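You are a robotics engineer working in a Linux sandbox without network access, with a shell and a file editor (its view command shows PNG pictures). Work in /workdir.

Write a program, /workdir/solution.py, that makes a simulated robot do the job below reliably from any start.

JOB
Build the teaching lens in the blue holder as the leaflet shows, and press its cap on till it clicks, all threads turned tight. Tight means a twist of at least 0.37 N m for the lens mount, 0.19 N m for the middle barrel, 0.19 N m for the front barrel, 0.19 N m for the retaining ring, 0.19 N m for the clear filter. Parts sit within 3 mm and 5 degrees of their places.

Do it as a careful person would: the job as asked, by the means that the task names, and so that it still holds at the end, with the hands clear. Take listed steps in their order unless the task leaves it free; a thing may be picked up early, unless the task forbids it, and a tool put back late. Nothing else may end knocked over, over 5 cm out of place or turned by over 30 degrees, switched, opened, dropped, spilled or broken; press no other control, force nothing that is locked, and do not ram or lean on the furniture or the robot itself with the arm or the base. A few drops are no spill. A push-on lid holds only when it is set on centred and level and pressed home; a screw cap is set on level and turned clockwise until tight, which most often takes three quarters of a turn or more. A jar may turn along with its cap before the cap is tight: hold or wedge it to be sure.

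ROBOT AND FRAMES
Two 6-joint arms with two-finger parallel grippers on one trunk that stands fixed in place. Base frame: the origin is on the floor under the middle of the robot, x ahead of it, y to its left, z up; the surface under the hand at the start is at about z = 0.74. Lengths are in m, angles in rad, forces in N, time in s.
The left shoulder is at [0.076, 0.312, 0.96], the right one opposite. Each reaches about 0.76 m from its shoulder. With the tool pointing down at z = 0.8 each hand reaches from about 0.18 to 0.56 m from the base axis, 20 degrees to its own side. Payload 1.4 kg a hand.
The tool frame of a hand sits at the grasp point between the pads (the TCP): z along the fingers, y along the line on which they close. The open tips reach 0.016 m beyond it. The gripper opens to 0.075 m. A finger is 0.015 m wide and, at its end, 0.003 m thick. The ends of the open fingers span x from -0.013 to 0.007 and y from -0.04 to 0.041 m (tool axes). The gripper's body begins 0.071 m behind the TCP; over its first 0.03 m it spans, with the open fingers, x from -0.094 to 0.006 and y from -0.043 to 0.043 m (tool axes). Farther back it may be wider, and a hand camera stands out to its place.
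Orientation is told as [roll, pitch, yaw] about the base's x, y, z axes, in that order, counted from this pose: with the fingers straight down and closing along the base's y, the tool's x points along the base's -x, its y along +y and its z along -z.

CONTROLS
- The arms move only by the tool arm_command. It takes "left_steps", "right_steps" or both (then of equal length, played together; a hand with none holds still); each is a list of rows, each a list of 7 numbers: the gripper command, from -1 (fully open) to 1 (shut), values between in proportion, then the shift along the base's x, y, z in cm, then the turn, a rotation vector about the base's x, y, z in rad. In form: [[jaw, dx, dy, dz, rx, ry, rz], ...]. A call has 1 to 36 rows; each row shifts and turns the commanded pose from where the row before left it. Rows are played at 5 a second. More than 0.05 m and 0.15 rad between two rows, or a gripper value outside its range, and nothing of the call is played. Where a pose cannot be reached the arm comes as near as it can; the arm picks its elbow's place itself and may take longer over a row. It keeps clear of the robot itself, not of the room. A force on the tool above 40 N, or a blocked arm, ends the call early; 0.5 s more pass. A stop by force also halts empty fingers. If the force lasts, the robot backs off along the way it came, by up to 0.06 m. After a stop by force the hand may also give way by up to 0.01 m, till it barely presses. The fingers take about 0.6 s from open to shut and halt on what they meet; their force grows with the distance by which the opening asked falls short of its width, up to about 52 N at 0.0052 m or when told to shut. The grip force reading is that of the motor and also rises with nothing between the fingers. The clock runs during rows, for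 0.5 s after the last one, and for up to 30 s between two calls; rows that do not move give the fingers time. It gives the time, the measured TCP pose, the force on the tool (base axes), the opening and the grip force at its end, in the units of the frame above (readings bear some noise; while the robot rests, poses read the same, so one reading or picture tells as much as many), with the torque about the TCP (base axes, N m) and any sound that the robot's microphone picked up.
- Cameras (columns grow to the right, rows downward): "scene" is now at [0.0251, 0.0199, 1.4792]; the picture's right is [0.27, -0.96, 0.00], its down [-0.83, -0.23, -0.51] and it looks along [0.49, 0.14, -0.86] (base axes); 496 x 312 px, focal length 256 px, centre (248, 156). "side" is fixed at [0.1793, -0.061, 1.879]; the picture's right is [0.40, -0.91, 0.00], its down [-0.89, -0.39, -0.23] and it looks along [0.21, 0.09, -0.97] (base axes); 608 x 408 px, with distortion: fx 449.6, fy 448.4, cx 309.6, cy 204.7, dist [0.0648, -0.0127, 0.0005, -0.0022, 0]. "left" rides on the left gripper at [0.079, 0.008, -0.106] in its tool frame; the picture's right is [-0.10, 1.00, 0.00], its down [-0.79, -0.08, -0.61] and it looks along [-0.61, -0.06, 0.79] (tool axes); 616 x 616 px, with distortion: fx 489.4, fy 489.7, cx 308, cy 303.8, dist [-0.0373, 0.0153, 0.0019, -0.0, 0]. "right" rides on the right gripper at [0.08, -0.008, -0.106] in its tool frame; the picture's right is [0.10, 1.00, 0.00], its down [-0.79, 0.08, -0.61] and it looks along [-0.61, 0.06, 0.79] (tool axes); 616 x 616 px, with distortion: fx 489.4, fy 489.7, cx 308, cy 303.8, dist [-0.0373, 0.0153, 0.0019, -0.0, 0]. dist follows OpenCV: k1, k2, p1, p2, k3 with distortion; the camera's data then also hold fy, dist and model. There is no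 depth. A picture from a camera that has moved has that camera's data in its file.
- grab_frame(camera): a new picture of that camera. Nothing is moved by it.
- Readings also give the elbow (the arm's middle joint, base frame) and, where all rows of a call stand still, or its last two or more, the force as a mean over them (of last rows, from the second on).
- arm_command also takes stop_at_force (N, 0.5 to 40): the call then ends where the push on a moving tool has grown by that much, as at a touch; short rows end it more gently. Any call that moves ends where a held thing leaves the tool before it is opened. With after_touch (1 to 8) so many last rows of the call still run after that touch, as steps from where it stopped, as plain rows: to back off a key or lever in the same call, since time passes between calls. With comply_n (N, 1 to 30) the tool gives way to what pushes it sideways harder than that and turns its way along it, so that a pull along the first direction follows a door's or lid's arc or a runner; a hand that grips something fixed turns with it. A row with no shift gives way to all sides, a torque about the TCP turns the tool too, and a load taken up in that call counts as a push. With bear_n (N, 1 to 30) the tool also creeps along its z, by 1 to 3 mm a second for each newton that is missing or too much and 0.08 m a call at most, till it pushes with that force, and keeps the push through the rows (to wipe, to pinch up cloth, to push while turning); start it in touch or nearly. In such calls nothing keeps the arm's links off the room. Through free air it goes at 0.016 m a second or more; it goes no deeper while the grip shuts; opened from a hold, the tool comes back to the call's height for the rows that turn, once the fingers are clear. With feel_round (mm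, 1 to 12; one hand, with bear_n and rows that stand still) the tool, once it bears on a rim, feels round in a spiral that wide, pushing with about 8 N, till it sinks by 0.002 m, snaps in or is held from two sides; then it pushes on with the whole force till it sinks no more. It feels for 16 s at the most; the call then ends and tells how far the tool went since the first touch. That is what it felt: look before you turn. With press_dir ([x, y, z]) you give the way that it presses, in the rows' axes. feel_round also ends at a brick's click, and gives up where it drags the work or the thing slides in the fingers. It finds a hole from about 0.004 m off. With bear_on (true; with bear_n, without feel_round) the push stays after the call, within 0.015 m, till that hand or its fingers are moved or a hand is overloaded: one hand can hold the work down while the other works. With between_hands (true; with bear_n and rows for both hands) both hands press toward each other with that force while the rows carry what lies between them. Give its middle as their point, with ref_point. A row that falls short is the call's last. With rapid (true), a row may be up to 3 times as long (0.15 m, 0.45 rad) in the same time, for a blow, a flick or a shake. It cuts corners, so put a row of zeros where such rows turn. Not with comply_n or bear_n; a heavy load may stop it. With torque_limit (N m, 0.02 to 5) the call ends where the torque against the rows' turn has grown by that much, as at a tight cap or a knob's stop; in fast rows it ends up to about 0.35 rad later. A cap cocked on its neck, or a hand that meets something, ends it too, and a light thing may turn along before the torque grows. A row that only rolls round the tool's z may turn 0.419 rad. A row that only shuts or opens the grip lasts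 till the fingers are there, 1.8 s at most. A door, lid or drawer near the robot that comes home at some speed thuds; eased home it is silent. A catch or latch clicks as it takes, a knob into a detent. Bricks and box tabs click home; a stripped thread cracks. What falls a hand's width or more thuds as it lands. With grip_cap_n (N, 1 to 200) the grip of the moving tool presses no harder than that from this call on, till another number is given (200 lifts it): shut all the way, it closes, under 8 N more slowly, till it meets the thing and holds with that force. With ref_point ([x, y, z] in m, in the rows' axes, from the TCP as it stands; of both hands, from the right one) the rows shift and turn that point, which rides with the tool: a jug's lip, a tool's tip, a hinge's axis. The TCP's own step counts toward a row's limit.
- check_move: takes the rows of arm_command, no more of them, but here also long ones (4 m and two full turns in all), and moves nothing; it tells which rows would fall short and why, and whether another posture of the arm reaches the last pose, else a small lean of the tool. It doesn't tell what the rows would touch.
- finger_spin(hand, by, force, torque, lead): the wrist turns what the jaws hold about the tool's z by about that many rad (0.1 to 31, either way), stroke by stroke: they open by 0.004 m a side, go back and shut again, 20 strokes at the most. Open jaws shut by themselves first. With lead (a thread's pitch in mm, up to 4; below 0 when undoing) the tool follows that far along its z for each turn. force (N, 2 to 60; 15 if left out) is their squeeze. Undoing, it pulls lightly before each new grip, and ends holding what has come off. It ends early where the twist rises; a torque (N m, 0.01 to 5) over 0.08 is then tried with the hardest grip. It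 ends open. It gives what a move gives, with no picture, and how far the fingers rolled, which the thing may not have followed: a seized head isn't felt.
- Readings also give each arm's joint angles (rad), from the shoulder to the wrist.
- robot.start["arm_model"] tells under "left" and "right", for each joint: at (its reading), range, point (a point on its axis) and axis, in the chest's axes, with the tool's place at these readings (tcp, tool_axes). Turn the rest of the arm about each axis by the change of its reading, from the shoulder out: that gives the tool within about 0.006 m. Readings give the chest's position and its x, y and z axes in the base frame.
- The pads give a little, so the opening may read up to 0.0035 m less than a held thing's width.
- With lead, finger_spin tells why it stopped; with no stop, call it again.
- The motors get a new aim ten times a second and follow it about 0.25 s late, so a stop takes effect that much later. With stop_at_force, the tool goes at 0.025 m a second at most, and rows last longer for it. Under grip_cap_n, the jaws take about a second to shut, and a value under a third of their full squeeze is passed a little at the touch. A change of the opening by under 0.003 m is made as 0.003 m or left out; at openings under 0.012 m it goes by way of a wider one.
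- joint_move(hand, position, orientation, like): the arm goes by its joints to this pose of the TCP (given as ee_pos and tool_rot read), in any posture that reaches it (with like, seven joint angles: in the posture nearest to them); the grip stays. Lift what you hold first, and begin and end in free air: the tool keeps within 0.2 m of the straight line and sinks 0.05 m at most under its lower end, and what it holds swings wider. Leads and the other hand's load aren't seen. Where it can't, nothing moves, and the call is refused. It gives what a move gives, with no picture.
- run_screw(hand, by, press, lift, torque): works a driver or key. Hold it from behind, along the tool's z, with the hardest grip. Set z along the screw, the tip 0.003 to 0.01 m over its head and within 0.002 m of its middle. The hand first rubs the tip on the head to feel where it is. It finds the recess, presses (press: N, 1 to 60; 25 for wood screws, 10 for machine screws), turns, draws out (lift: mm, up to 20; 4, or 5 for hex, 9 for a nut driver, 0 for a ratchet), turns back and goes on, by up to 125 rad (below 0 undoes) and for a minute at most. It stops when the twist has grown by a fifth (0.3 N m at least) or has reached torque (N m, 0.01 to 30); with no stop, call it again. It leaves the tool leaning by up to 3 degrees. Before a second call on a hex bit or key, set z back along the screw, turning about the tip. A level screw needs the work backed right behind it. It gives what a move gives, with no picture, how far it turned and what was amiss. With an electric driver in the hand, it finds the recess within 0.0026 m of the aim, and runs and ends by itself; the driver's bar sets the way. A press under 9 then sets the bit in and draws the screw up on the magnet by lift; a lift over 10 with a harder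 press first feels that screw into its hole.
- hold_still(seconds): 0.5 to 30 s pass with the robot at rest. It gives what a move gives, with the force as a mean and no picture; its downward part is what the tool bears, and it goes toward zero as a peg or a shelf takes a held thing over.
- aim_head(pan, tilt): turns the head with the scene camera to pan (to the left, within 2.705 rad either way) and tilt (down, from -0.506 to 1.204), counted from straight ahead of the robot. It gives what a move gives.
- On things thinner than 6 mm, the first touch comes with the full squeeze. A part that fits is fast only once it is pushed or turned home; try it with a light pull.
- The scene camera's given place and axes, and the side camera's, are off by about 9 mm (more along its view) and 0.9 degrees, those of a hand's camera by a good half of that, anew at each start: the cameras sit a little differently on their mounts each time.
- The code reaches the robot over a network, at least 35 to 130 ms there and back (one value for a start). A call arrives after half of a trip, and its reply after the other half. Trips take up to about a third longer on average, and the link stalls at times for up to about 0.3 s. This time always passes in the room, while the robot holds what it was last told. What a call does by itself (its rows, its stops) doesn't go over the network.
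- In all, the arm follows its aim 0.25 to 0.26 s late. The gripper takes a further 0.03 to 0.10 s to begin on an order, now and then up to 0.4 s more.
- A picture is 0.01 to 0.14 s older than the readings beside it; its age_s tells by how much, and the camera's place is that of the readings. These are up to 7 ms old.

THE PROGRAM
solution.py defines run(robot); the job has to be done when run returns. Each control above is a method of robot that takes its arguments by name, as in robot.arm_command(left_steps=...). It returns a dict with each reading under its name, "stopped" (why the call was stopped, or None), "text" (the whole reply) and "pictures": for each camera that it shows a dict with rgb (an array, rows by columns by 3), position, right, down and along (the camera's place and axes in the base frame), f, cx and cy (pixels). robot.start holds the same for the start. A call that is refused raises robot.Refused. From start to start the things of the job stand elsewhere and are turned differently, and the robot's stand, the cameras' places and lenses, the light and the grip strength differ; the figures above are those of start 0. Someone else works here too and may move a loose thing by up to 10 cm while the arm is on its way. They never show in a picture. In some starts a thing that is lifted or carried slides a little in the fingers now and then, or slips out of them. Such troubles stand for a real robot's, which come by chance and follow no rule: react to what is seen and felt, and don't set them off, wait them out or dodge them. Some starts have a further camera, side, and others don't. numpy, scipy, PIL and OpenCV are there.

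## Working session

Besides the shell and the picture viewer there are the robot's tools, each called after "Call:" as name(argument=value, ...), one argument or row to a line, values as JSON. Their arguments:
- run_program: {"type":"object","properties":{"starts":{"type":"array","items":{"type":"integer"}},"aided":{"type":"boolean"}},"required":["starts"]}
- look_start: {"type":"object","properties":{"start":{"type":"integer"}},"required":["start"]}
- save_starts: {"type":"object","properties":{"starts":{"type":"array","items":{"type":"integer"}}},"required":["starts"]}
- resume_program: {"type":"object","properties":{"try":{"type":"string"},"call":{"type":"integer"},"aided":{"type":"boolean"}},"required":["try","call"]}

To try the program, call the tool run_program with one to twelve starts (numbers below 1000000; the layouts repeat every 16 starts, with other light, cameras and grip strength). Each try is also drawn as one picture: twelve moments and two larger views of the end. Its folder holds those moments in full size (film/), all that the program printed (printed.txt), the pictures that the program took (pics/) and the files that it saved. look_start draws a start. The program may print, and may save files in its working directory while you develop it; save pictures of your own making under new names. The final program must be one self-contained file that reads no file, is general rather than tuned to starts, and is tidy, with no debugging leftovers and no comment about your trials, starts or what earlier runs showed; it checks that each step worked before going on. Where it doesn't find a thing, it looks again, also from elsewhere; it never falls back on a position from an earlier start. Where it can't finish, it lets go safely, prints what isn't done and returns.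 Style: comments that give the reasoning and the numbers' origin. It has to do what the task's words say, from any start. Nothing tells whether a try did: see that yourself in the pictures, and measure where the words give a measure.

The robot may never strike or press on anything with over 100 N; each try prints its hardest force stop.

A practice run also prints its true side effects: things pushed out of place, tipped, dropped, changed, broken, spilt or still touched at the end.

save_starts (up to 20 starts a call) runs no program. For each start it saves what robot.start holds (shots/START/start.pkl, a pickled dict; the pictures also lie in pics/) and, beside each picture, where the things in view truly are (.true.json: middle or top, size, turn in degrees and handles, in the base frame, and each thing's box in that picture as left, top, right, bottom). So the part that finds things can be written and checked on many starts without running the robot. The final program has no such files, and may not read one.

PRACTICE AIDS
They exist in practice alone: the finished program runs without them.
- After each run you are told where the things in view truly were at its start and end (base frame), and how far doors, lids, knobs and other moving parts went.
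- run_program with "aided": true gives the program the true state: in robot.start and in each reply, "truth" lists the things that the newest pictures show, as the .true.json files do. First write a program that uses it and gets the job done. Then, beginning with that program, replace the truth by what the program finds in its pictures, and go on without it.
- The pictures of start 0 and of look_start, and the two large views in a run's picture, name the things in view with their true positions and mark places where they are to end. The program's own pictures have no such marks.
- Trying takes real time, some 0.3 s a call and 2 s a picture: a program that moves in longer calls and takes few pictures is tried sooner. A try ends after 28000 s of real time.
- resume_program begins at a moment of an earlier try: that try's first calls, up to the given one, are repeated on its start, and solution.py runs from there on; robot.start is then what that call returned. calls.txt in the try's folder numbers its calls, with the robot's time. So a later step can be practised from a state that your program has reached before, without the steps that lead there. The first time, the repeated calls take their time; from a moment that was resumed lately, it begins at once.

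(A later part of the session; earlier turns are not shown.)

```bash
cd /workdir; grep -n "" runs/041_start136/say.txt | sed -n '/set right/,/TROUBLE/p' | head -48 | cut -c1-175
```

```text
26:set right flat lens cell right [2.   0.32 2.  ] (array([ 0.3732, -0.1676,  0.74  ]), np.float64(-0.5000000000000002))
27:#523 t=760 r rows 21 p [ 0.4197 -0.1075  0.8183] yaw 2.00 F [-1.14, -0.24, -0.1] T [-0.03, 0.0, 0.0] op 0.049 0.0   
28:#525 picture right
29:  seen holder ('score 0.68 share 0.22', [0.7, -0.1, -1.3])
30:  locate flat lens cell ('0.82', array([ 0.2, -0.3, -0. ]), array([-0., -0., -1.]))
31:  TRUTH flat lens cell [0.421, -0.104, 0.747] foot [0.74, 0.755] yaw 60.0 tilt 180
32:#526 t=763 r rows 2 p [ 0.4194 -0.1076  0.8185] yaw 2.00 F [-1.1, -0.2, -0.7] T [-0.01, 0.02, -0.03] op 0.049 0.0   
33:#527 t=764 r rows 2 p [ 0.4192 -0.1077  0.8166] yaw 2.00 F [-0.5, -0.7, -0.7] T [-0.04, 0.03, -0.06] op 0.049 0.1   
34:#528 t=765 r rows 2 p [ 0.4217 -0.1082  0.8163] yaw 1.99 F [-0.2, -0.3, -0.6] T [0.01, 0.02, -0.02] op 0.049 0.0   
35:#529 t=767 r rows 6 p [ 0.4236 -0.1078  0.765 ] yaw 2.00 F [0.2, 0.6, 0.5] T [0.05, -0.04, -0.03] op 0.049 0.0   
36:#531 picture right
37:  locate flat lens cell ('0.79', array([ 0.8, -1.2,  0.1]), array([-0.,  0., -1.]))
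38:  TRUTH flat lens cell [0.421, -0.104, 0.747] foot [0.74, 0.755] yaw 60.0 tilt 180
39:#532 t=769 r rows 2 p [ 0.4241 -0.1098  0.7628] yaw 2.00 F [0.0, -0.3, 1.1] T [0.0, 0.01, 0.02] op 0.049 0.0   
40:#533 t=770 r rows 2 p [ 0.422  -0.11    0.7581] yaw 2.00 F [-0.2, 0.0, 0.6] T [-0.01, 0.02, 0.0] op 0.049 0.1   
41:#534 t=771 r rows 2 p [ 0.4211 -0.1103  0.758 ] yaw 2.00 F [-0.4, -0.8, 0.6] T [0.03, -0.01, -0.01] op 0.049 0.1   
42:#535 t=772 r rows 2 p [ 0.4219 -0.1092  0.758 ] yaw 2.00 F [-0.6, -0.7, 1.5] T [-0.03, 0.0, 0.02] op 0.049 0.0   
43:#536 t=773 r rows 1 p [ 0.423  -0.1095  0.7584] yaw 2.00 F [0.45, 0.3, 0.79] T [-0.01, 0.04, -0.02] op 0.0349 13.7   
44:#537 t=775 r rows 4 p [ 0.422  -0.1103  0.8099] yaw 2.00 F [0.2, -0.3, 0.2] T [-0.02, -0.04, 0.0] op 0.0349 13.1   
45:#538 t=781 r rows 27 p [ 0.3688 -0.1659  0.8182] yaw -0.50 F [0.1, 0.27, 0.08] T [0.0, -0.01, 0.01] op 0.0349 13.2   
46:#539 t=783 r rows 6 p [ 0.3693 -0.166   0.765 ] yaw -0.50 F [-0.7, 0.7, -0.3] T [0.0, 0.01, -0.03] op 0.0349 14.0   
47:#540 t=784 r rows 3 p [ 0.3667 -0.1681  0.7582] yaw -0.50 F [-0.52, -0.19, 1.47] T [-0.01, -0.03, -0.04] op 0.0349 12.7   
48:#541 t=785 r rows 1 p [ 0.3671 -0.1672  0.7582] yaw -0.50 F [0.14, 0.27, 0.33] T [0.01, -0.02, -0.02] op 0.0478 0.0   
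49:#542 t=788 r rows 9 p [ 0.3663 -0.1648  0.7617] yaw -0.51 F [-0.3, 0.4, -0.1] T [-0.02, -0.01, 0.01] op 0.0478 0.0   
50:#544 picture right
51:  locate flat lens cell ('0.70', array([-13.2,   3. ,   0.2]), array([ 0.01, -0.01, -1.  ]))
52:  TRUTH flat lens cell [0.374, -0.17, 0.747] foot [0.74, 0.755] yaw -84.0 tilt 180
53:#545 t=790 r rows 2 p [ 0.3539 -0.1612  0.7572] yaw -0.50 F [-0.6, -0.2, -0.1] T [0.0, 0.04, 0.06] op 0.0478 0.0   
54:#546 t=791 r rows 1 p [ 0.3534 -0.162   0.7569] yaw -0.50 F [-0.16, -0.22, 0.9] T [0.03, 0.01, 0.03] op 0.0339 0.6   
55:#547 t=796 r rows 22 p [ 0.3821 -0.1735  0.7714] yaw -0.50 F [-3.1, -0.5, 1.8] T [0.01, -0.02, 0.01] op 0.0339 0.1   
56:#548 t=797 r rows 2 p [ 0.383  -0.1734  0.7692] yaw -0.50 F [-0.2, 0.4, 0.0] T [-0.02, 0.0, -0.03] op 0.0339 0.1   
57:#549 t=798 r rows 2 p [ 0.3817 -0.1725  0.7692] yaw -0.50 F [-1.7, 1.1, 0.0] T [-0.05, -0.04, -0.02] op 0.0339 0.0   
58:#550 t=799 r rows 3 p [ 0.3822 -0.1723  0.7651] yaw -0.49 F [-1.99, -0.42, 2.52] T [-0.07, 0.0, 0.02] op 0.0339 0.1   
59:#551 t=800 r rows 1 p [ 0.3814 -0.1708  0.7652] yaw -0.50 F [1.1, -0.06, 1.25] T [-0.01, 0.01, 0.0] op 0.0478 0.1   
60:#552 t=805 r rows 21 p [ 0.3623 -0.162   0.7653] yaw -0.50 F [0.0, 0.1, -0.1] T [-0.02, 0.02, 0.0] op 0.0478 0.0   
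61:#554 picture right
62:  locate flat lens cell ('0.21', array([-45.6,  15.3,  -0.1]), array([-0.85,  0.52,  0.03]))
63:  TRUTH flat lens cell [0.372, -0.174, 0.747] foot [0.74, 0.755] yaw -84.0 tilt 180
64:#555 t=807 r rows 1 p [ 0.3625 -0.1618  0.765 ] yaw -0.50 F [-0.03, 0.07, 0.6] T [-0.02, -0.03, 0.02] op 0.0478 0.0   
65:#556 t=809 r rows 4 p [ 0.361  -0.164   0.8161] yaw -0.50 F [-0.1, 0.3, -1.3] T [0.03, -0.03, -0.01] op 0.0478 0.0   
66:TROUBLE the flat lens cell does not lie as expected []
103:set right flat lens cell right [1.89 0.32 2.  ] (array([ 0.3732, -0.1676,  0.74  ]), np.float64(-0.5000000000000002))
104:#592 t=869 r rows 21 p [ 0.3687 -0.1768  0.8163] yaw 1.89 F [-0.51, -0.03, -0.34] T [-0.03, 0.0, -0.02] op 0.049 0.0   
105:#594 picture right
106:  locate flat lens cell ('0.82', array([ 0.6, -0.4,  0. ]), array([-0.,  0., -1.]))
107:  TRUTH flat lens cell [0.372, -0.174, 0.747] foot [0.74, 0.755] yaw -84.0 tilt 180
108:#595 t=871 r rows 2 p [ 0.37   -0.1771  0.8165] yaw 1.89 F [-3.8, -0.4, 0.7] T [0.0, -0.07, -0.01] op 0.049 0.0   
109:#596 t=873 r rows 6 p [ 0.372  -0.1762  0.7638] yaw 1.89 F [0.1, -0.4, -0.1] T [-0.02, 0.01, -0.03] op 0.049 0.1   
```

```bash
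cd /workdir; ls; wc -l src/*.py; cat build.sh; ls runs | tail -5
```

```text
__pycache__
build.sh
dev
old
pics
runs
shots
show.py
show.sh
solution.py
src
start0
v
   148 src/a_geometry.py
   114 src/b_kit.py
   377 src/c_vision.py
   133 src/d_rig.py
   177 src/e_hand.py
    72 src/f_plan.py
   205 src/g_bench.py
   162 src/h_planner.py
   207 src/i_righter.py
   253 src/j_handler.py
   280 src/k_job.py
  2128 total
#!/bin/bash
# usage: build.sh [experiment file]
cd /workdir
cat src/[a-z]_*.py > dev/lib.py; cat dev/devtools.py >> dev/lib.py
cat dev/lib.py "$@" > solution.py
python3 -m py_compile solution.py
040_start157
040_start158
040_start159
040_start160
041_start136
```

```bash
cd /workdir; cat src/i_righter.py
```

```text
# ----------------------------------------------------------------------------------------------
# Setting a fallen part upright
# ----------------------------------------------------------------------------------------------

QUARTER = math.pi / 2
# With its pads 14 mm above the table, the hand can lean this far back and forward and still keep its
# rail and its camera 8 mm above it: just a quarter turn.
LEAN_BACK, LEAN_FORWARD = -0.68, -0.68 + QUARTER


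def pitched(yaw, quarters):
    """The axis of a part that a hand of this yaw has tipped forward by so many quarter turns."""
    return turn(yaw) @ rot([0, -quarters * QUARTER, 0]) @ UP


class Hold:
    """A way to grip a part across its axis: the pad's height along that axis and the radius it meets.
    quarters tells how the part stands when the hand has this tilt."""

    def __init__(self, part, quarters, tilt):
        shape = part.shape
        self.part, self.radius = part, max(part.wall, shape.radius)
        if quarters == 0:
            self.z, self.radius = part.tip + tip_depth(tilt), part.wall
        elif abs(quarters) == 2:  # The flanges are all within 14 mm of the foot.
            self.z = min(shape.height - 0.003, 0.014) - tip_depth(tilt)
        else:
            self.z = shape.rings[shape.rings[:, 1].argmax(), 2:].mean() * MM

    def pose(self, foot, axis, yaw, tilt):
        R = aim(yaw, tilt)
        return foot + axis * self.z - R @ PAD, R

    def pose_at(self, spot, yaw, quarters, tilt):
        axis = pitched(yaw, quarters)
        return self.pose(resting(self.part.shape, spot, axis), axis, yaw, tilt)


def quarter_turn(part, start, end):
    """The hold and the hand's two tilts that tip a part from start to end (in quarter turns)."""
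    first, last = (LEAN_BACK, LEAN_FORWARD) if end > start else (LEAN_FORWARD, LEAN_BACK)
    return Hold(part, *((start, first) if start % 2 == 0 else (end, last))), first, last


class Righter(Planner):
    def fit_resting(self, hand, view, part, foot, axis):
        """(fit, foot, axis) of a part that rests within 15 mm of this pose, or None."""
        eye, axes, _ = self.rig.camera(hand.side, view.q)
        reach = int(0.015 * view.f[0] / norm(foot - eye))
        fit = find(part.whole, view, (foot - eye) @ axes, axis @ axes, reach, 0.0, leeway(axis))
        if fit is None:
            return None
        # The distance is taken from the table, which is known better than the picture tells it.
        ray, axis = axes @ (fit.foot + fit.axis * part.shape.height / 2), axes @ fit.axis
        middle = eye + ray * (TABLE + middle_height(part.shape, axis) - eye[2]) / ray[2]
        return fit, resting(part.shape, middle, axis), axis

    def examine(self, part, place):
        """Foot and axis of the part at this place, or None if it isn't there. Some parts look nearly
        the same from both ends, so close views from three sides add up their evidence."""
        self.loose.pop(part, None)
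        hand, attitudes = self.hand_for(place), resting_axes(part.shape)
        found = [[] for _ in attitudes]
        for swing in (0.7, 0, -0.7):
            if self.go_to_see(hand, place, swing, 0.2, 0.23):
                view = self.picture(hand)
                self.look(hand, view)
                for fits, axis in zip(found, attitudes):
                    fits += filter(None, [self.fit_resting(hand, view, part, resting(part.shape, place, axis), axis)])
        say('  examine', part.name, place, [round(sum(f.evidence for f, _, _ in fits)) for fits in found])  # DEV
        best = max(found, key=lambda fits: sum(fit.evidence for fit, _, _ in fits))
        _, foot, axis = max(best, key=lambda pose: pose[0].score, default=(None, None, None))
        say('  best', found.index(best), [round(f.score, 2) for f, _, _ in best], foot, axis); truly(self, part.name)  # DEV
        if sum(fit.score > 0.45 and norm(other - foot) < 0.01 for fit, other, _ in best) < 2:
            return None
        return foot, axis

    def locate(self, hand, part, foot, axis):
        """The foot and axis of a part near where it is expected, from where the hand is."""
        view = self.picture(hand)
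        self.look(hand, view)
        self.block_hand(hand, view)
        found = self.fit_resting(hand, view, part, foot, axis)
        say('  locate', part.name, found and ('%.2f' % found[0].score, ((found[1] - foot) * 1e3).round(1), found[2].round(2))); truly(self, part.name)  # DEV
        if found is None or found[0].score < 0.4:
            raise Trouble(f"the {part.name} does not lie as expected")
        return found[1:]

    def hold_gap(self, hand, hold, pose, posts):
        """The room for a hold, with the fingers open and shut."""
        return min(self.grip_gap(hand, *pose, opening, posts) for opening in (jaw_gap(hold.radius), 2 * hold.radius))

    def fallen_grips(self, part, foot, axis):
        """(hand, yaw, tilt, quarters) of each hand's roomiest grip on a fallen part, the best first."""
        grips, posts = [], self.posts([part])
        for hand in self.hands.values():
            if abs(axis[2]) > 0.7:
                ways = [(bearing(hand.side, foot) + swing, 2 * int(axis[2] < 0)) for swing in np.arange(-1.5, 1.51, 0.3)]
            else:
                ways = [(math.atan2(-q * axis[1], -q * axis[0]), q) for q in (1, -1)]
            options = []
            for yaw, quarters in ways:
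                for tilt in np.arange(LEAN_BACK + 0.1, LEAN_FORWARD + 0.01, 0.1):
                    hold = Hold(part, quarters, tilt)
                    gap = self.hold_gap(hand, hold, hold.pose(foot, axis, yaw, tilt), posts)
                    if gap > 0.002:
                        options.append((min(gap, 0.012) - 0.003 * abs(tilt - 0.3), yaw, tilt, quarters))
            if options:
                grips.append((*max(options), hand.side))
        return [(self.hands[side], *grip) for _, *grip, side in sorted(grips, reverse=True)]

    def turning_spot(self, hand, part, place, steps):
        """The nearest spot, with a yaw, where the hand has room for these quarter turns."""
        posts, spots = self.posts([part]), []
        for reach in (0.28, 0.31, 0.34, 0.37, 0.4):
            for angle in np.arange(-0.9, 0.91, 0.1):
                spot = np.r_[shoulder(hand.side)[:2], TABLE] + heading(angle) * reach
                room = gap_to_posts(np.array([[*spot, part.shape.radius]]), posts)
                if room > 0.025 and spot[0] > 0.28 and -0.45 < spot[1] < 0.6:
                    spots.append((norm(spot - place) + 4 * max(0.0, 0.06 - room), tuple(spot)))

        def has_room(spot, yaw, start, end):
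            hold, first, last = quarter_turn(part, start, end)
            a, b = hold.pose_at(spot, yaw, start, first), hold.pose_at(spot, yaw, end, last)
            return all(self.hold_gap(hand, hold, pose, posts) > 0.008 for pose in [a, b] + line(*a, *b, 1.0, 0.15))

        for _, spot in sorted(spots):
            for yaw in bearing(hand.side, spot) + np.array([0.6, -0.6, 0.9, -0.9, 1.2, -1.2]):
                if all(has_room(np.array(spot), yaw, *step) for step in steps):
                    return np.array(spot), yaw
        return None

    def grip_fallen(self, hand, hold, foot, axis, yaw, tilt):
        """Shuts the fingers, which stand open about the part, after a last look at it."""
        part = hold.part
        foot, axis = self.locate(hand, part, foot, axis)
        hand.settle(*hold.pose(foot, axis, yaw, tilt), within=0.0007)
        hand.grip(part, foot, axis=axis, radius=hold.radius)

    def lay_down(self, hand, p, R):
        """Brings the held part down till it bears lightly on the table, and lets go."""
        hand.go(p + UP * 0.005, R)
        hand.settle(p + UP * 0.005, R, within=0.0008, tries=2)
        hand.move([(p, R)] * 3, push=1.5)
        hand.bias = np.zeros(6)
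        hand.set_jaws(jaw_gap(hand.load.shape.radius))
        hand.load = None

    def tip_over(self, hand, part, spot, yaw, start, end):
        """Swings the open fingers about the part, grips it, and tips it by a quarter turn."""
        hold, first, last = quarter_turn(part, start, end)
        axis = pitched(yaw, start)
        p, R = hold.pose_at(spot, yaw, start, first)
        now, axes = hand.pose()
        hand.move(line(now + UP * 0.004, axes, p + UP * 0.004, R, 0.012, 0.08) + [(p + UP * 0.004, R)])
        if start % 2:
            axis = max(resting_axes(part.shape, math.atan2(axis[1], axis[0])), key=axis.dot)
        self.grip_fallen(hand, hold, resting(part.shape, spot, axis), axis, yaw, first)
        # On the way round, the part's rim swings down by less than its radius.
        lift = UP * part.shape.radius * 0.8
        p, R = hand.pose()
        goal, axes = hold.pose_at(spot, yaw, end, last)
        hand.move([(p + lift, R)] * 2 + line(p + lift, R, goal + lift / 2, axes, 0.012, 0.08))
        self.lay_down(hand, goal, axes)

    def bring(self, hand, part, foot, axis, yaw, tilt, quarters, spot, new_yaw):
        """Carries a part to a spot as it lies, and leaves the open fingers about it."""
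        hold = Hold(part, quarters, tilt)
        hand.jaw = jaw_command(jaw_gap(hold.radius))
        p, R = hold.pose(foot, axis, yaw, tilt)
        rise = UP * clear_height(hand.side, p, R)
        self.travel(hand, p + rise, R)
        foot, axis = self.locate(hand, part, foot, axis)
        p = hold.pose(foot, axis, yaw, tilt)[0]
        hand.settle(p + rise, R, within=0.001, tries=2)
        hand.go(p + UP * 0.004, R)
        self.grip_fallen(hand, hold, foot, axis, yaw, tilt)
        hand.go(hand.pose()[0] + rise, R, step=0.02)
        p, R = hold.pose_at(spot, new_yaw, quarters, tilt)
        self.travel(hand, p + rise, R)
        self.lay_down(hand, p, R)

    def set_right(self, part, foot, axis, goal=0):
        """Stands a fallen part on its foot, by quarter turns at a free spot. Whatever comes of it, the
        part is left to be looked for anew where the hand last had it."""
        for hand, yaw, tilt, quarters in self.fallen_grips(part, foot, axis):
            way = 1 if goal > quarters else -1
            steps = [(q, q + way) for q in range(quarters, goal, way)]
            found = self.turning_spot(hand, part, foot, steps)
            if found:
                break
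        else:
            raise DeadEnd(f"the {part.name} lies where it can't be set right")
        say('set right', part.name, hand.side, np.round([yaw, tilt, quarters], 2), found)  # DEV
        try:
            self.bring(hand, part, foot, axis, yaw, tilt, quarters, *found)
            for step in steps:
                self.tip_over(hand, part, *found, *step)
        finally:
            p, R = hand.pose()
            self.lose(part, p + R @ PAD)
            hand.load, hand.bias = None, np.zeros(6)
            hand.set_jaws(jaw_gap(part.shape.radius))
            hand.go(p + UP * max(0.0, FLOOR + 0.02 - lowest(hand_balls(hand.side, p, R, WIDE_OPEN))), R, step=0.02)
        return hand, found[0]  # DEV
```

```bash
cd /workdir; cat src/a_geometry.py src/b_kit.py
```

```text
import math

import cv2
import numpy as np
from scipy.optimize import linear_sum_assignment
from scipy.spatial.transform import Rotation

MM = 1e-3
TABLE = 0.74
WORK_X, WORK_Y = (0.18, 0.82), (-0.62, 0.78)  # this robot's table; the next one has a kit of its own
UP = np.array([0.0, 0.0, 1.0])
SIDES = {"left": 1, "right": -1}

# ----------------------------------------------------------------------------------------------
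# Geometry and kinematics
# ----------------------------------------------------------------------------------------------

DOWN = np.diag([-1.0, 1.0, -1.0])  # the tool's axes at roll = pitch = yaw = 0


def norm(v):
    return float(np.linalg.norm(v))


def skew(v):
    return np.array([[0, -v[2], v[1]], [v[2], 0, -v[0]], [-v[1], v[0], 0]], float)


def rot(v):
    """Rotation matrix of a rotation vector."""
    return cv2.Rodrigues(np.array(v, float))[0]


def rotvec(R):
    return Rotation.from_matrix(R).as_rotvec()


def turn(angle):
    return rot(UP * angle)


def heading(yaw):
    return np.array([math.cos(yaw), math.sin(yaw), 0.0])


def aim(yaw, tilt):
    """Tool axes with level jaws and the fingers leaning by tilt from the vertical toward yaw."""
    return turn(yaw) @ rot([0, -tilt, 0]) @ DOWN


def yaw_of(R):
    return math.atan2(-R[0, 1], R[1, 1])


def between(a, b):
    """Rotation vector that takes the unit vector a to b."""
    w = np.cross(a, b)
    return w * math.atan2(norm(w), a @ b) / max(norm(w), 1e-12)


def frame_of(axis):
    """Some right-handed frame whose z is the given axis."""
    x = np.cross([0, 1.0, 0] if abs(axis[1]) < 0.9 else [1.0, 0, 0], axis)
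    x /= norm(x)
    return np.column_stack([x, np.cross(axis, x), axis])


# The figures of robot.start["arm_model"], brought to the posture with the upper arm upright and
# the tool straight down. The two arms are mirror images, 0.3 m to either side.
HOME_ANGLES = np.array([0, 0, math.pi / 2, math.pi / 2, math.pi / 2, 0])
HOME_POINTS = np.array([[0.06, 0, 0.96], [0.08, 0, 0.96], [0.08, 0, 1.224],
                        [0.325, 0, 1.284], [0.325, 0, 1.21], [0.325, 0, 1.1747]])
HOME_TCP = np.array([0.281, 0, 1.0437])
JOINT_RANGE = np.array([[-2.583, 3.019], [-1.536, 2.059], [0.035, 3.054],
                        [-1.536, 1.536], [0.035, 3.107], [-2.059, 2.059]])
# Rough link masses (joint that carries it, kg, place); only the pattern of the sag matters.
LINK_MASSES = [(1, 1.0, (0.08, 0, 1.1)), (2, 0.9, (0.2, 0, 1.27)),
               (3, 0.4, (0.34, 0, 1.24)), (5, 0.9, (0.325, 0, 1.14))]


def shoulder(side):
    return HOME_POINTS[0] + [0, 0.3 * SIDES[side], 0]


def bearing(side, p):
    """Direction in which the place p lies, seen from that arm's first joint."""
    s = shoulder(side)
    return math.atan2(p[1] - s[1], p[0] - s[0])


class Chain:
    """Forward kinematics: the tool's pose p, R and the joints' points, axes and gravity loads."""

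    def __init__(self, side, q):
        s = SIDES[side]
        self.shift = np.array([0, 0.3 * s, 0])
        axes = np.array([[0, 0, -s], [0, 1, 0], [0, 1, 0], [0, 1, 0], [s, 0, 0], [0, 0, s]], float)
        R, t = np.eye(3), np.zeros(3)
        self.points, self.axes, self.links = np.zeros((6, 3)), np.zeros((6, 3)), []
        for i in range(6):
            point = HOME_POINTS[i] + self.shift
            self.points[i], self.axes[i] = R @ point + t, R @ axes[i]
            step = rot(axes[i] * (q[i] - HOME_ANGLES[i]))
            R, t = R @ step, t + R @ (point - step @ point)
            self.links.append((R, t))
        self.p, self.R = R @ (HOME_TCP + self.shift) + t, R @ DOWN

    def jacobian(self, point):
        return np.vstack([np.cross(self.axes, point - self.points).T, self.axes.T])

    def loads(self):
        torque = np.zeros(6)
        for link, mass, place in LINK_MASSES:
            R, t = self.links[link]
            arm, axes = R @ (place + self.shift) + t - self.points, self.axes
            lever = axes[:, 1] * arm[:, 0] - axes[:, 0] * arm[:, 1]
            torque[:link + 1] += 9.81 * mass * lever[:link + 1]
        return torque


def inverse(side, p, R):
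    """Joint angles (elbow up) for a tool pose, or None. The last two axes meet in the wrist point,
    and the three middle joints are parallel, so this has a closed form."""
    s = SIDES[side]
    wrist = p + R @ np.array([-0.044, 0, -0.1663]) - shoulder(side)
    azimuth = math.atan2(wrist[1], wrist[0])
    M = turn(-azimuth) @ R @ DOWN
    pitch = math.atan2(M[0, 2], M[2, 2])
    x = math.hypot(wrist[0], wrist[1]) - 0.02 + 0.074 * math.sin(pitch)
    z = wrist[2] + 0.074 * math.cos(pitch)
    upper, fore = 0.264, math.hypot(0.245, 0.06)
    cosine = (x * x + z * z - upper ** 2 - fore ** 2) / (2 * upper * fore)
    if abs(cosine) > 1:
        return None
    bend = math.acos(cosine)
    lift = math.atan2(x, z) - math.atan2(fore * math.sin(bend), upper + fore * cosine)
    elbow = bend - math.atan2(0.245, 0.06) + math.pi / 2
    return np.array([-s * azimuth, lift, elbow, pitch - lift - elbow + math.pi,
                     math.pi / 2 - s * math.asin(np.clip(M[1, 2], -1, 1)),
                     s * math.atan2(M[1, 0], M[1, 1])])


def in_range(q, elbow=0.5):
    """The elbow is straight at 0.24 rad; near that, small tool steps need large joint steps."""
    return (q is not None and q[2] > elbow and np.all(q > JOINT_RANGE[:, 0] + 0.04)
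            and np.all(q < JOINT_RANGE[:, 1] - 0.04))


# ----------------------------------------------------------------------------------------------
# The kit
# ----------------------------------------------------------------------------------------------

class Shape:
    """A turned part, in mm above its foot. rings: solid rings (inner r, outer r, z0, z1), which
    hide what lies behind them. edges: what shows as a line in a picture, circles (r, z) and the
    outlines of cylinders (r, z0, z1)."""

    def __init__(self, rings, edges, warp=np.eye(3)):
        self.rings, self.edges, self.warp = np.array(rings, float), list(edges), warp
        self.radius, self.height = self.rings[:, 1].max() * MM, self.rings[:, 3].max() * MM

    def carrying(self, other, z):
        """This shape with another one standing on its axis at the height z."""
        z /= MM
        raised = [(e[0], *(h + z for h in e[1:])) for e in other.edges]
        return Shape(np.vstack([self.rings, other.rings + [0, 0, z, z]]), self.edges + raised)

    def squashed(self, direction, scale):
        """This shape made narrower along a direction (in the frame in which it is looked for)."""
        return Shape(self.rings, self.edges, np.eye(3) - (1 - scale) * np.outer(direction, direction))


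class Part:
    """Heights of the part's foot above the table (mm): seat, when it is home; rest, when it is set
    on but not yet turned or pressed; entry, where its bore or spigot begins to guide it. wall: the
    radius at which it is gripped. tip: how high above its foot the fingers end, so that they stay
    clear of the parts below. ends: faint edges and those of the underside, which tell which way
    round a fallen part lies."""

    def __init__(self, name, colour, shape, fit="loose", seat=0, rest=None, entry=0, wall=0, tip=0,
                 turns=0, torque=0, soft=False, ends=()):
        self.name, self.colour, self.shape = name, np.array(colour), shape
        self.whole = Shape(shape.rings, shape.edges + list(ends))
        self.fit, self.turns, self.torque, self.soft = fit, turns, torque, soft
        self.seat, self.rest, self.entry = seat * MM, (rest or seat) * MM, entry * MM
        self.wall, self.tip = wall * MM, tip * MM


# Colours of the wall, as tone() gives them, and the brightness of the middle. What shows in the
# middle of an open ring depends on the view.
BLACK, GREY, GOLD, RED = (-1.6, 0, 0), (-0.45, 0, 0), (-0.8, 0.15, 0.5), (-1.5, 0.9, 0)
DARK, CLEAR, OPEN = (-1.7,), (-0.2,), (np.nan,)

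HOLDER = Part("holder", (), Shape(
    [(-1, 43.8, 0, 13.9), (20.4, 43.8, 13.9, 19.1), (20.4, 40.9, 19.1, 22), (20.4, 28.2, 22, 24)],
    [(43.8, -1.4), (43.8, 19.1), (40.9, 22), (28.25, 23.9), (20.45, 23.9), (19.6, 13.9),
     (28.25, 22), (43.8, 3.5, 18)]))

# In the leaflet's order. The sizes are measured from close pictures of the parts.
KIT = [
    Part("lens mount", GREY + OPEN, Shape(
        [(13, 19, 0, 6), (13, 27, 6, 10), (15.2, 23, 10, 27), (15.2, 20.3, 27, 34), (13, 16, 10, 20)],
        [(15.2, 32.9), (19.35, 33.9), (22.95, 26.9), (22.95, 10), (26.95, 10), (26.95, 6), (13, 20),
         (22.95, 11, 26), (20.45, 28, 32)]),
        "thread", seat=18, rest=19, entry=24, wall=23, tip=13, turns=0.17, torque=0.37,
        ends=[(18, -0.1), (19.1, 0.8), (13, 0)]),
    Part("small lens cell", GOLD + DARK, Shape(
        [(12.8, 14.8, 0, 24), (-1, 14, 0, 20.8)],
        [(14.8, 23.5), (12.8, 24), (14.8, 0.3), (14.8, 1.3, 23)]),
        seat=38, entry=52, wall=14.8, tip=15, ends=[(11, 20.8), (12.3, -0.6)]),
    Part("aperture ring", BLACK + OPEN, Shape(
        [(23.3, 28, 0, 17.5)],
        [(27.85, 17.4), (23.25, 17.4), (28, 0.3), (23.25, 1), (27.85, 1.3, 16.4)]),
        seat=28, entry=45, wall=28, tip=4),
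    Part("middle barrel", GREY + OPEN, Shape(
        [(20.8, 28, 0, 8.5), (16.5, 24.3, 7.3, 17.5), (12.9, 24.3, 16.5, 29.8), (18.2, 24.3, 29.8, 33.4),
         (18.2, 22.2, 33.4, 40)],
        [(18.15, 39.3), (21.35, 40.3), (24.3, 33.4), (24.3, 8.6), (28, 8.6), (28.1, 1.1), (12.9, 29.8),
         (12.9, 16.5), (24.2, 9.6, 32.4), (22.2, 34.4, 38.3)]),
        "thread", seat=46, rest=49, entry=52, wall=24.3, tip=17, turns=3, torque=0.19,
        ends=[(21, 0.5), (20.8, 7), (16.5, 7.5)]),
    Part("iris unit", RED + OPEN, Shape(
        [(14.2, 17.9, 0, 18), (5.2, 16, 10.5, 12)],
        [(17.9, 18), (14.15, 18.2), (17.8, 0.7), (17.8, 1.4, 17.2)]),
        seat=76, entry=86, wall=17.8, tip=11, ends=[(5, 11.25), (13.2, 17), (13.8, -0.3)]),
    Part("flat lens cell", GREY + DARK, Shape(
        [(15.3, 17.7, 3, 15), (-1, 16.5, 3, 12), (-1, 12.9, 0, 4)],
        [(17.15, 15.2), (15.25, 15.2), (17.85, 3.1), (17.85, 3.3, 14.2)]),
        seat=91, entry=94, wall=17.8, tip=4.5, ends=[(12.9, 0.8), (10.8, 0.15), (13, 2.9)]),
    Part("focus ring", BLACK + OPEN, Shape(
        [(24.9, 28.3, 0, 24)],
        [(28.4, 24.1), (24.9, 24.1), (27.9, 0.1), (25.1, 0.6), (28.9, 6, 23)]),
        seat=55, entry=81, wall=28.9, tip=8, soft=True, ends=[(28.25, 5.3)]),
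    Part("front barrel", GREY + OPEN, Shape(
        [(23, 28.8, 0, 8), (18.6, 28.8, 7, 28), (15.9, 28.8, 27, 32), (21.3, 28.8, 32, 38), (21.3, 25.9, 38, 43.8)],
        [(21.3, 42.8), (24.95, 43.8), (28.85, 37.9), (28.85, 0.1), (15.9, 31.9), (15.9, 27), (25.95, 38.1),
         (21.3, 31.9), (28.85, 1.1, 36)]),
        "thread", seat=80, rest=83, entry=99, wall=28.8, tip=20, turns=3, torque=0.19,
        ends=[(22.75, 0.75), (22.8, 6.1), (18.65, 7.1)]),
    Part("large lens cell", GOLD + DARK, Shape(
        [(18.8, 20.8, 0, 20), (-1, 20, 0, 16.3)],
        [(20.8, 19.5), (18.85, 19.9), (20.8, 0.3), (20.8, 1.1, 19)]),
        seat=112, entry=124, wall=20.8, tip=12.5, ends=[(17, 16.3), (18.25, -0.5)]),
    Part("retaining ring", BLACK + OPEN, Shape(
        [(26.5, 28.8, 0, 22), (18.9, 26.5, 9, 17)],
        [(28.75, 21.9), (26.5, 21.9), (28.75, 0), (18.85, 16.9), (19.35, 9), (28.85, 15.9), (28.85, 14.1),
         (28.75, 1, 21)]),
        "thread", seat=118, rest=121, entry=125, wall=28.8, tip=6, turns=3, torque=0.19,
        ends=[(25.6, 0.15), (21.65, 7.4)]),
    Part("clear filter", GREY + CLEAR, Shape(
        [(24.9, 27.7, 2.5, 10), (23.1, 26, 0, 3.9)],
        [(27.6, 10.4), (24.85, 9.9), (27.45, 2.2), (23.1, 3.9), (27.8, 3.5, 9.4)]),
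        "thread", seat=138, rest=139, entry=141, wall=27.8, tip=4.5, turns=2, torque=0.19,
        ends=[(25.8, 0.1), (23.8, -0.2)]),
    Part("front cap", BLACK + DARK, Shape(
        [(-1, 28.2, 3.5, 11.5), (-1, 24.5, 0, 3.5)],
        [(28, 11), (28.15, 3.1), (28.45, 4.1, 10)]),
        "snap", seat=145, rest=147, entry=148, wall=28.4, tip=4.5, ends=[(24.85, 0.2), (25, 2.1)]),
]
THINGS = [HOLDER] + KIT
```

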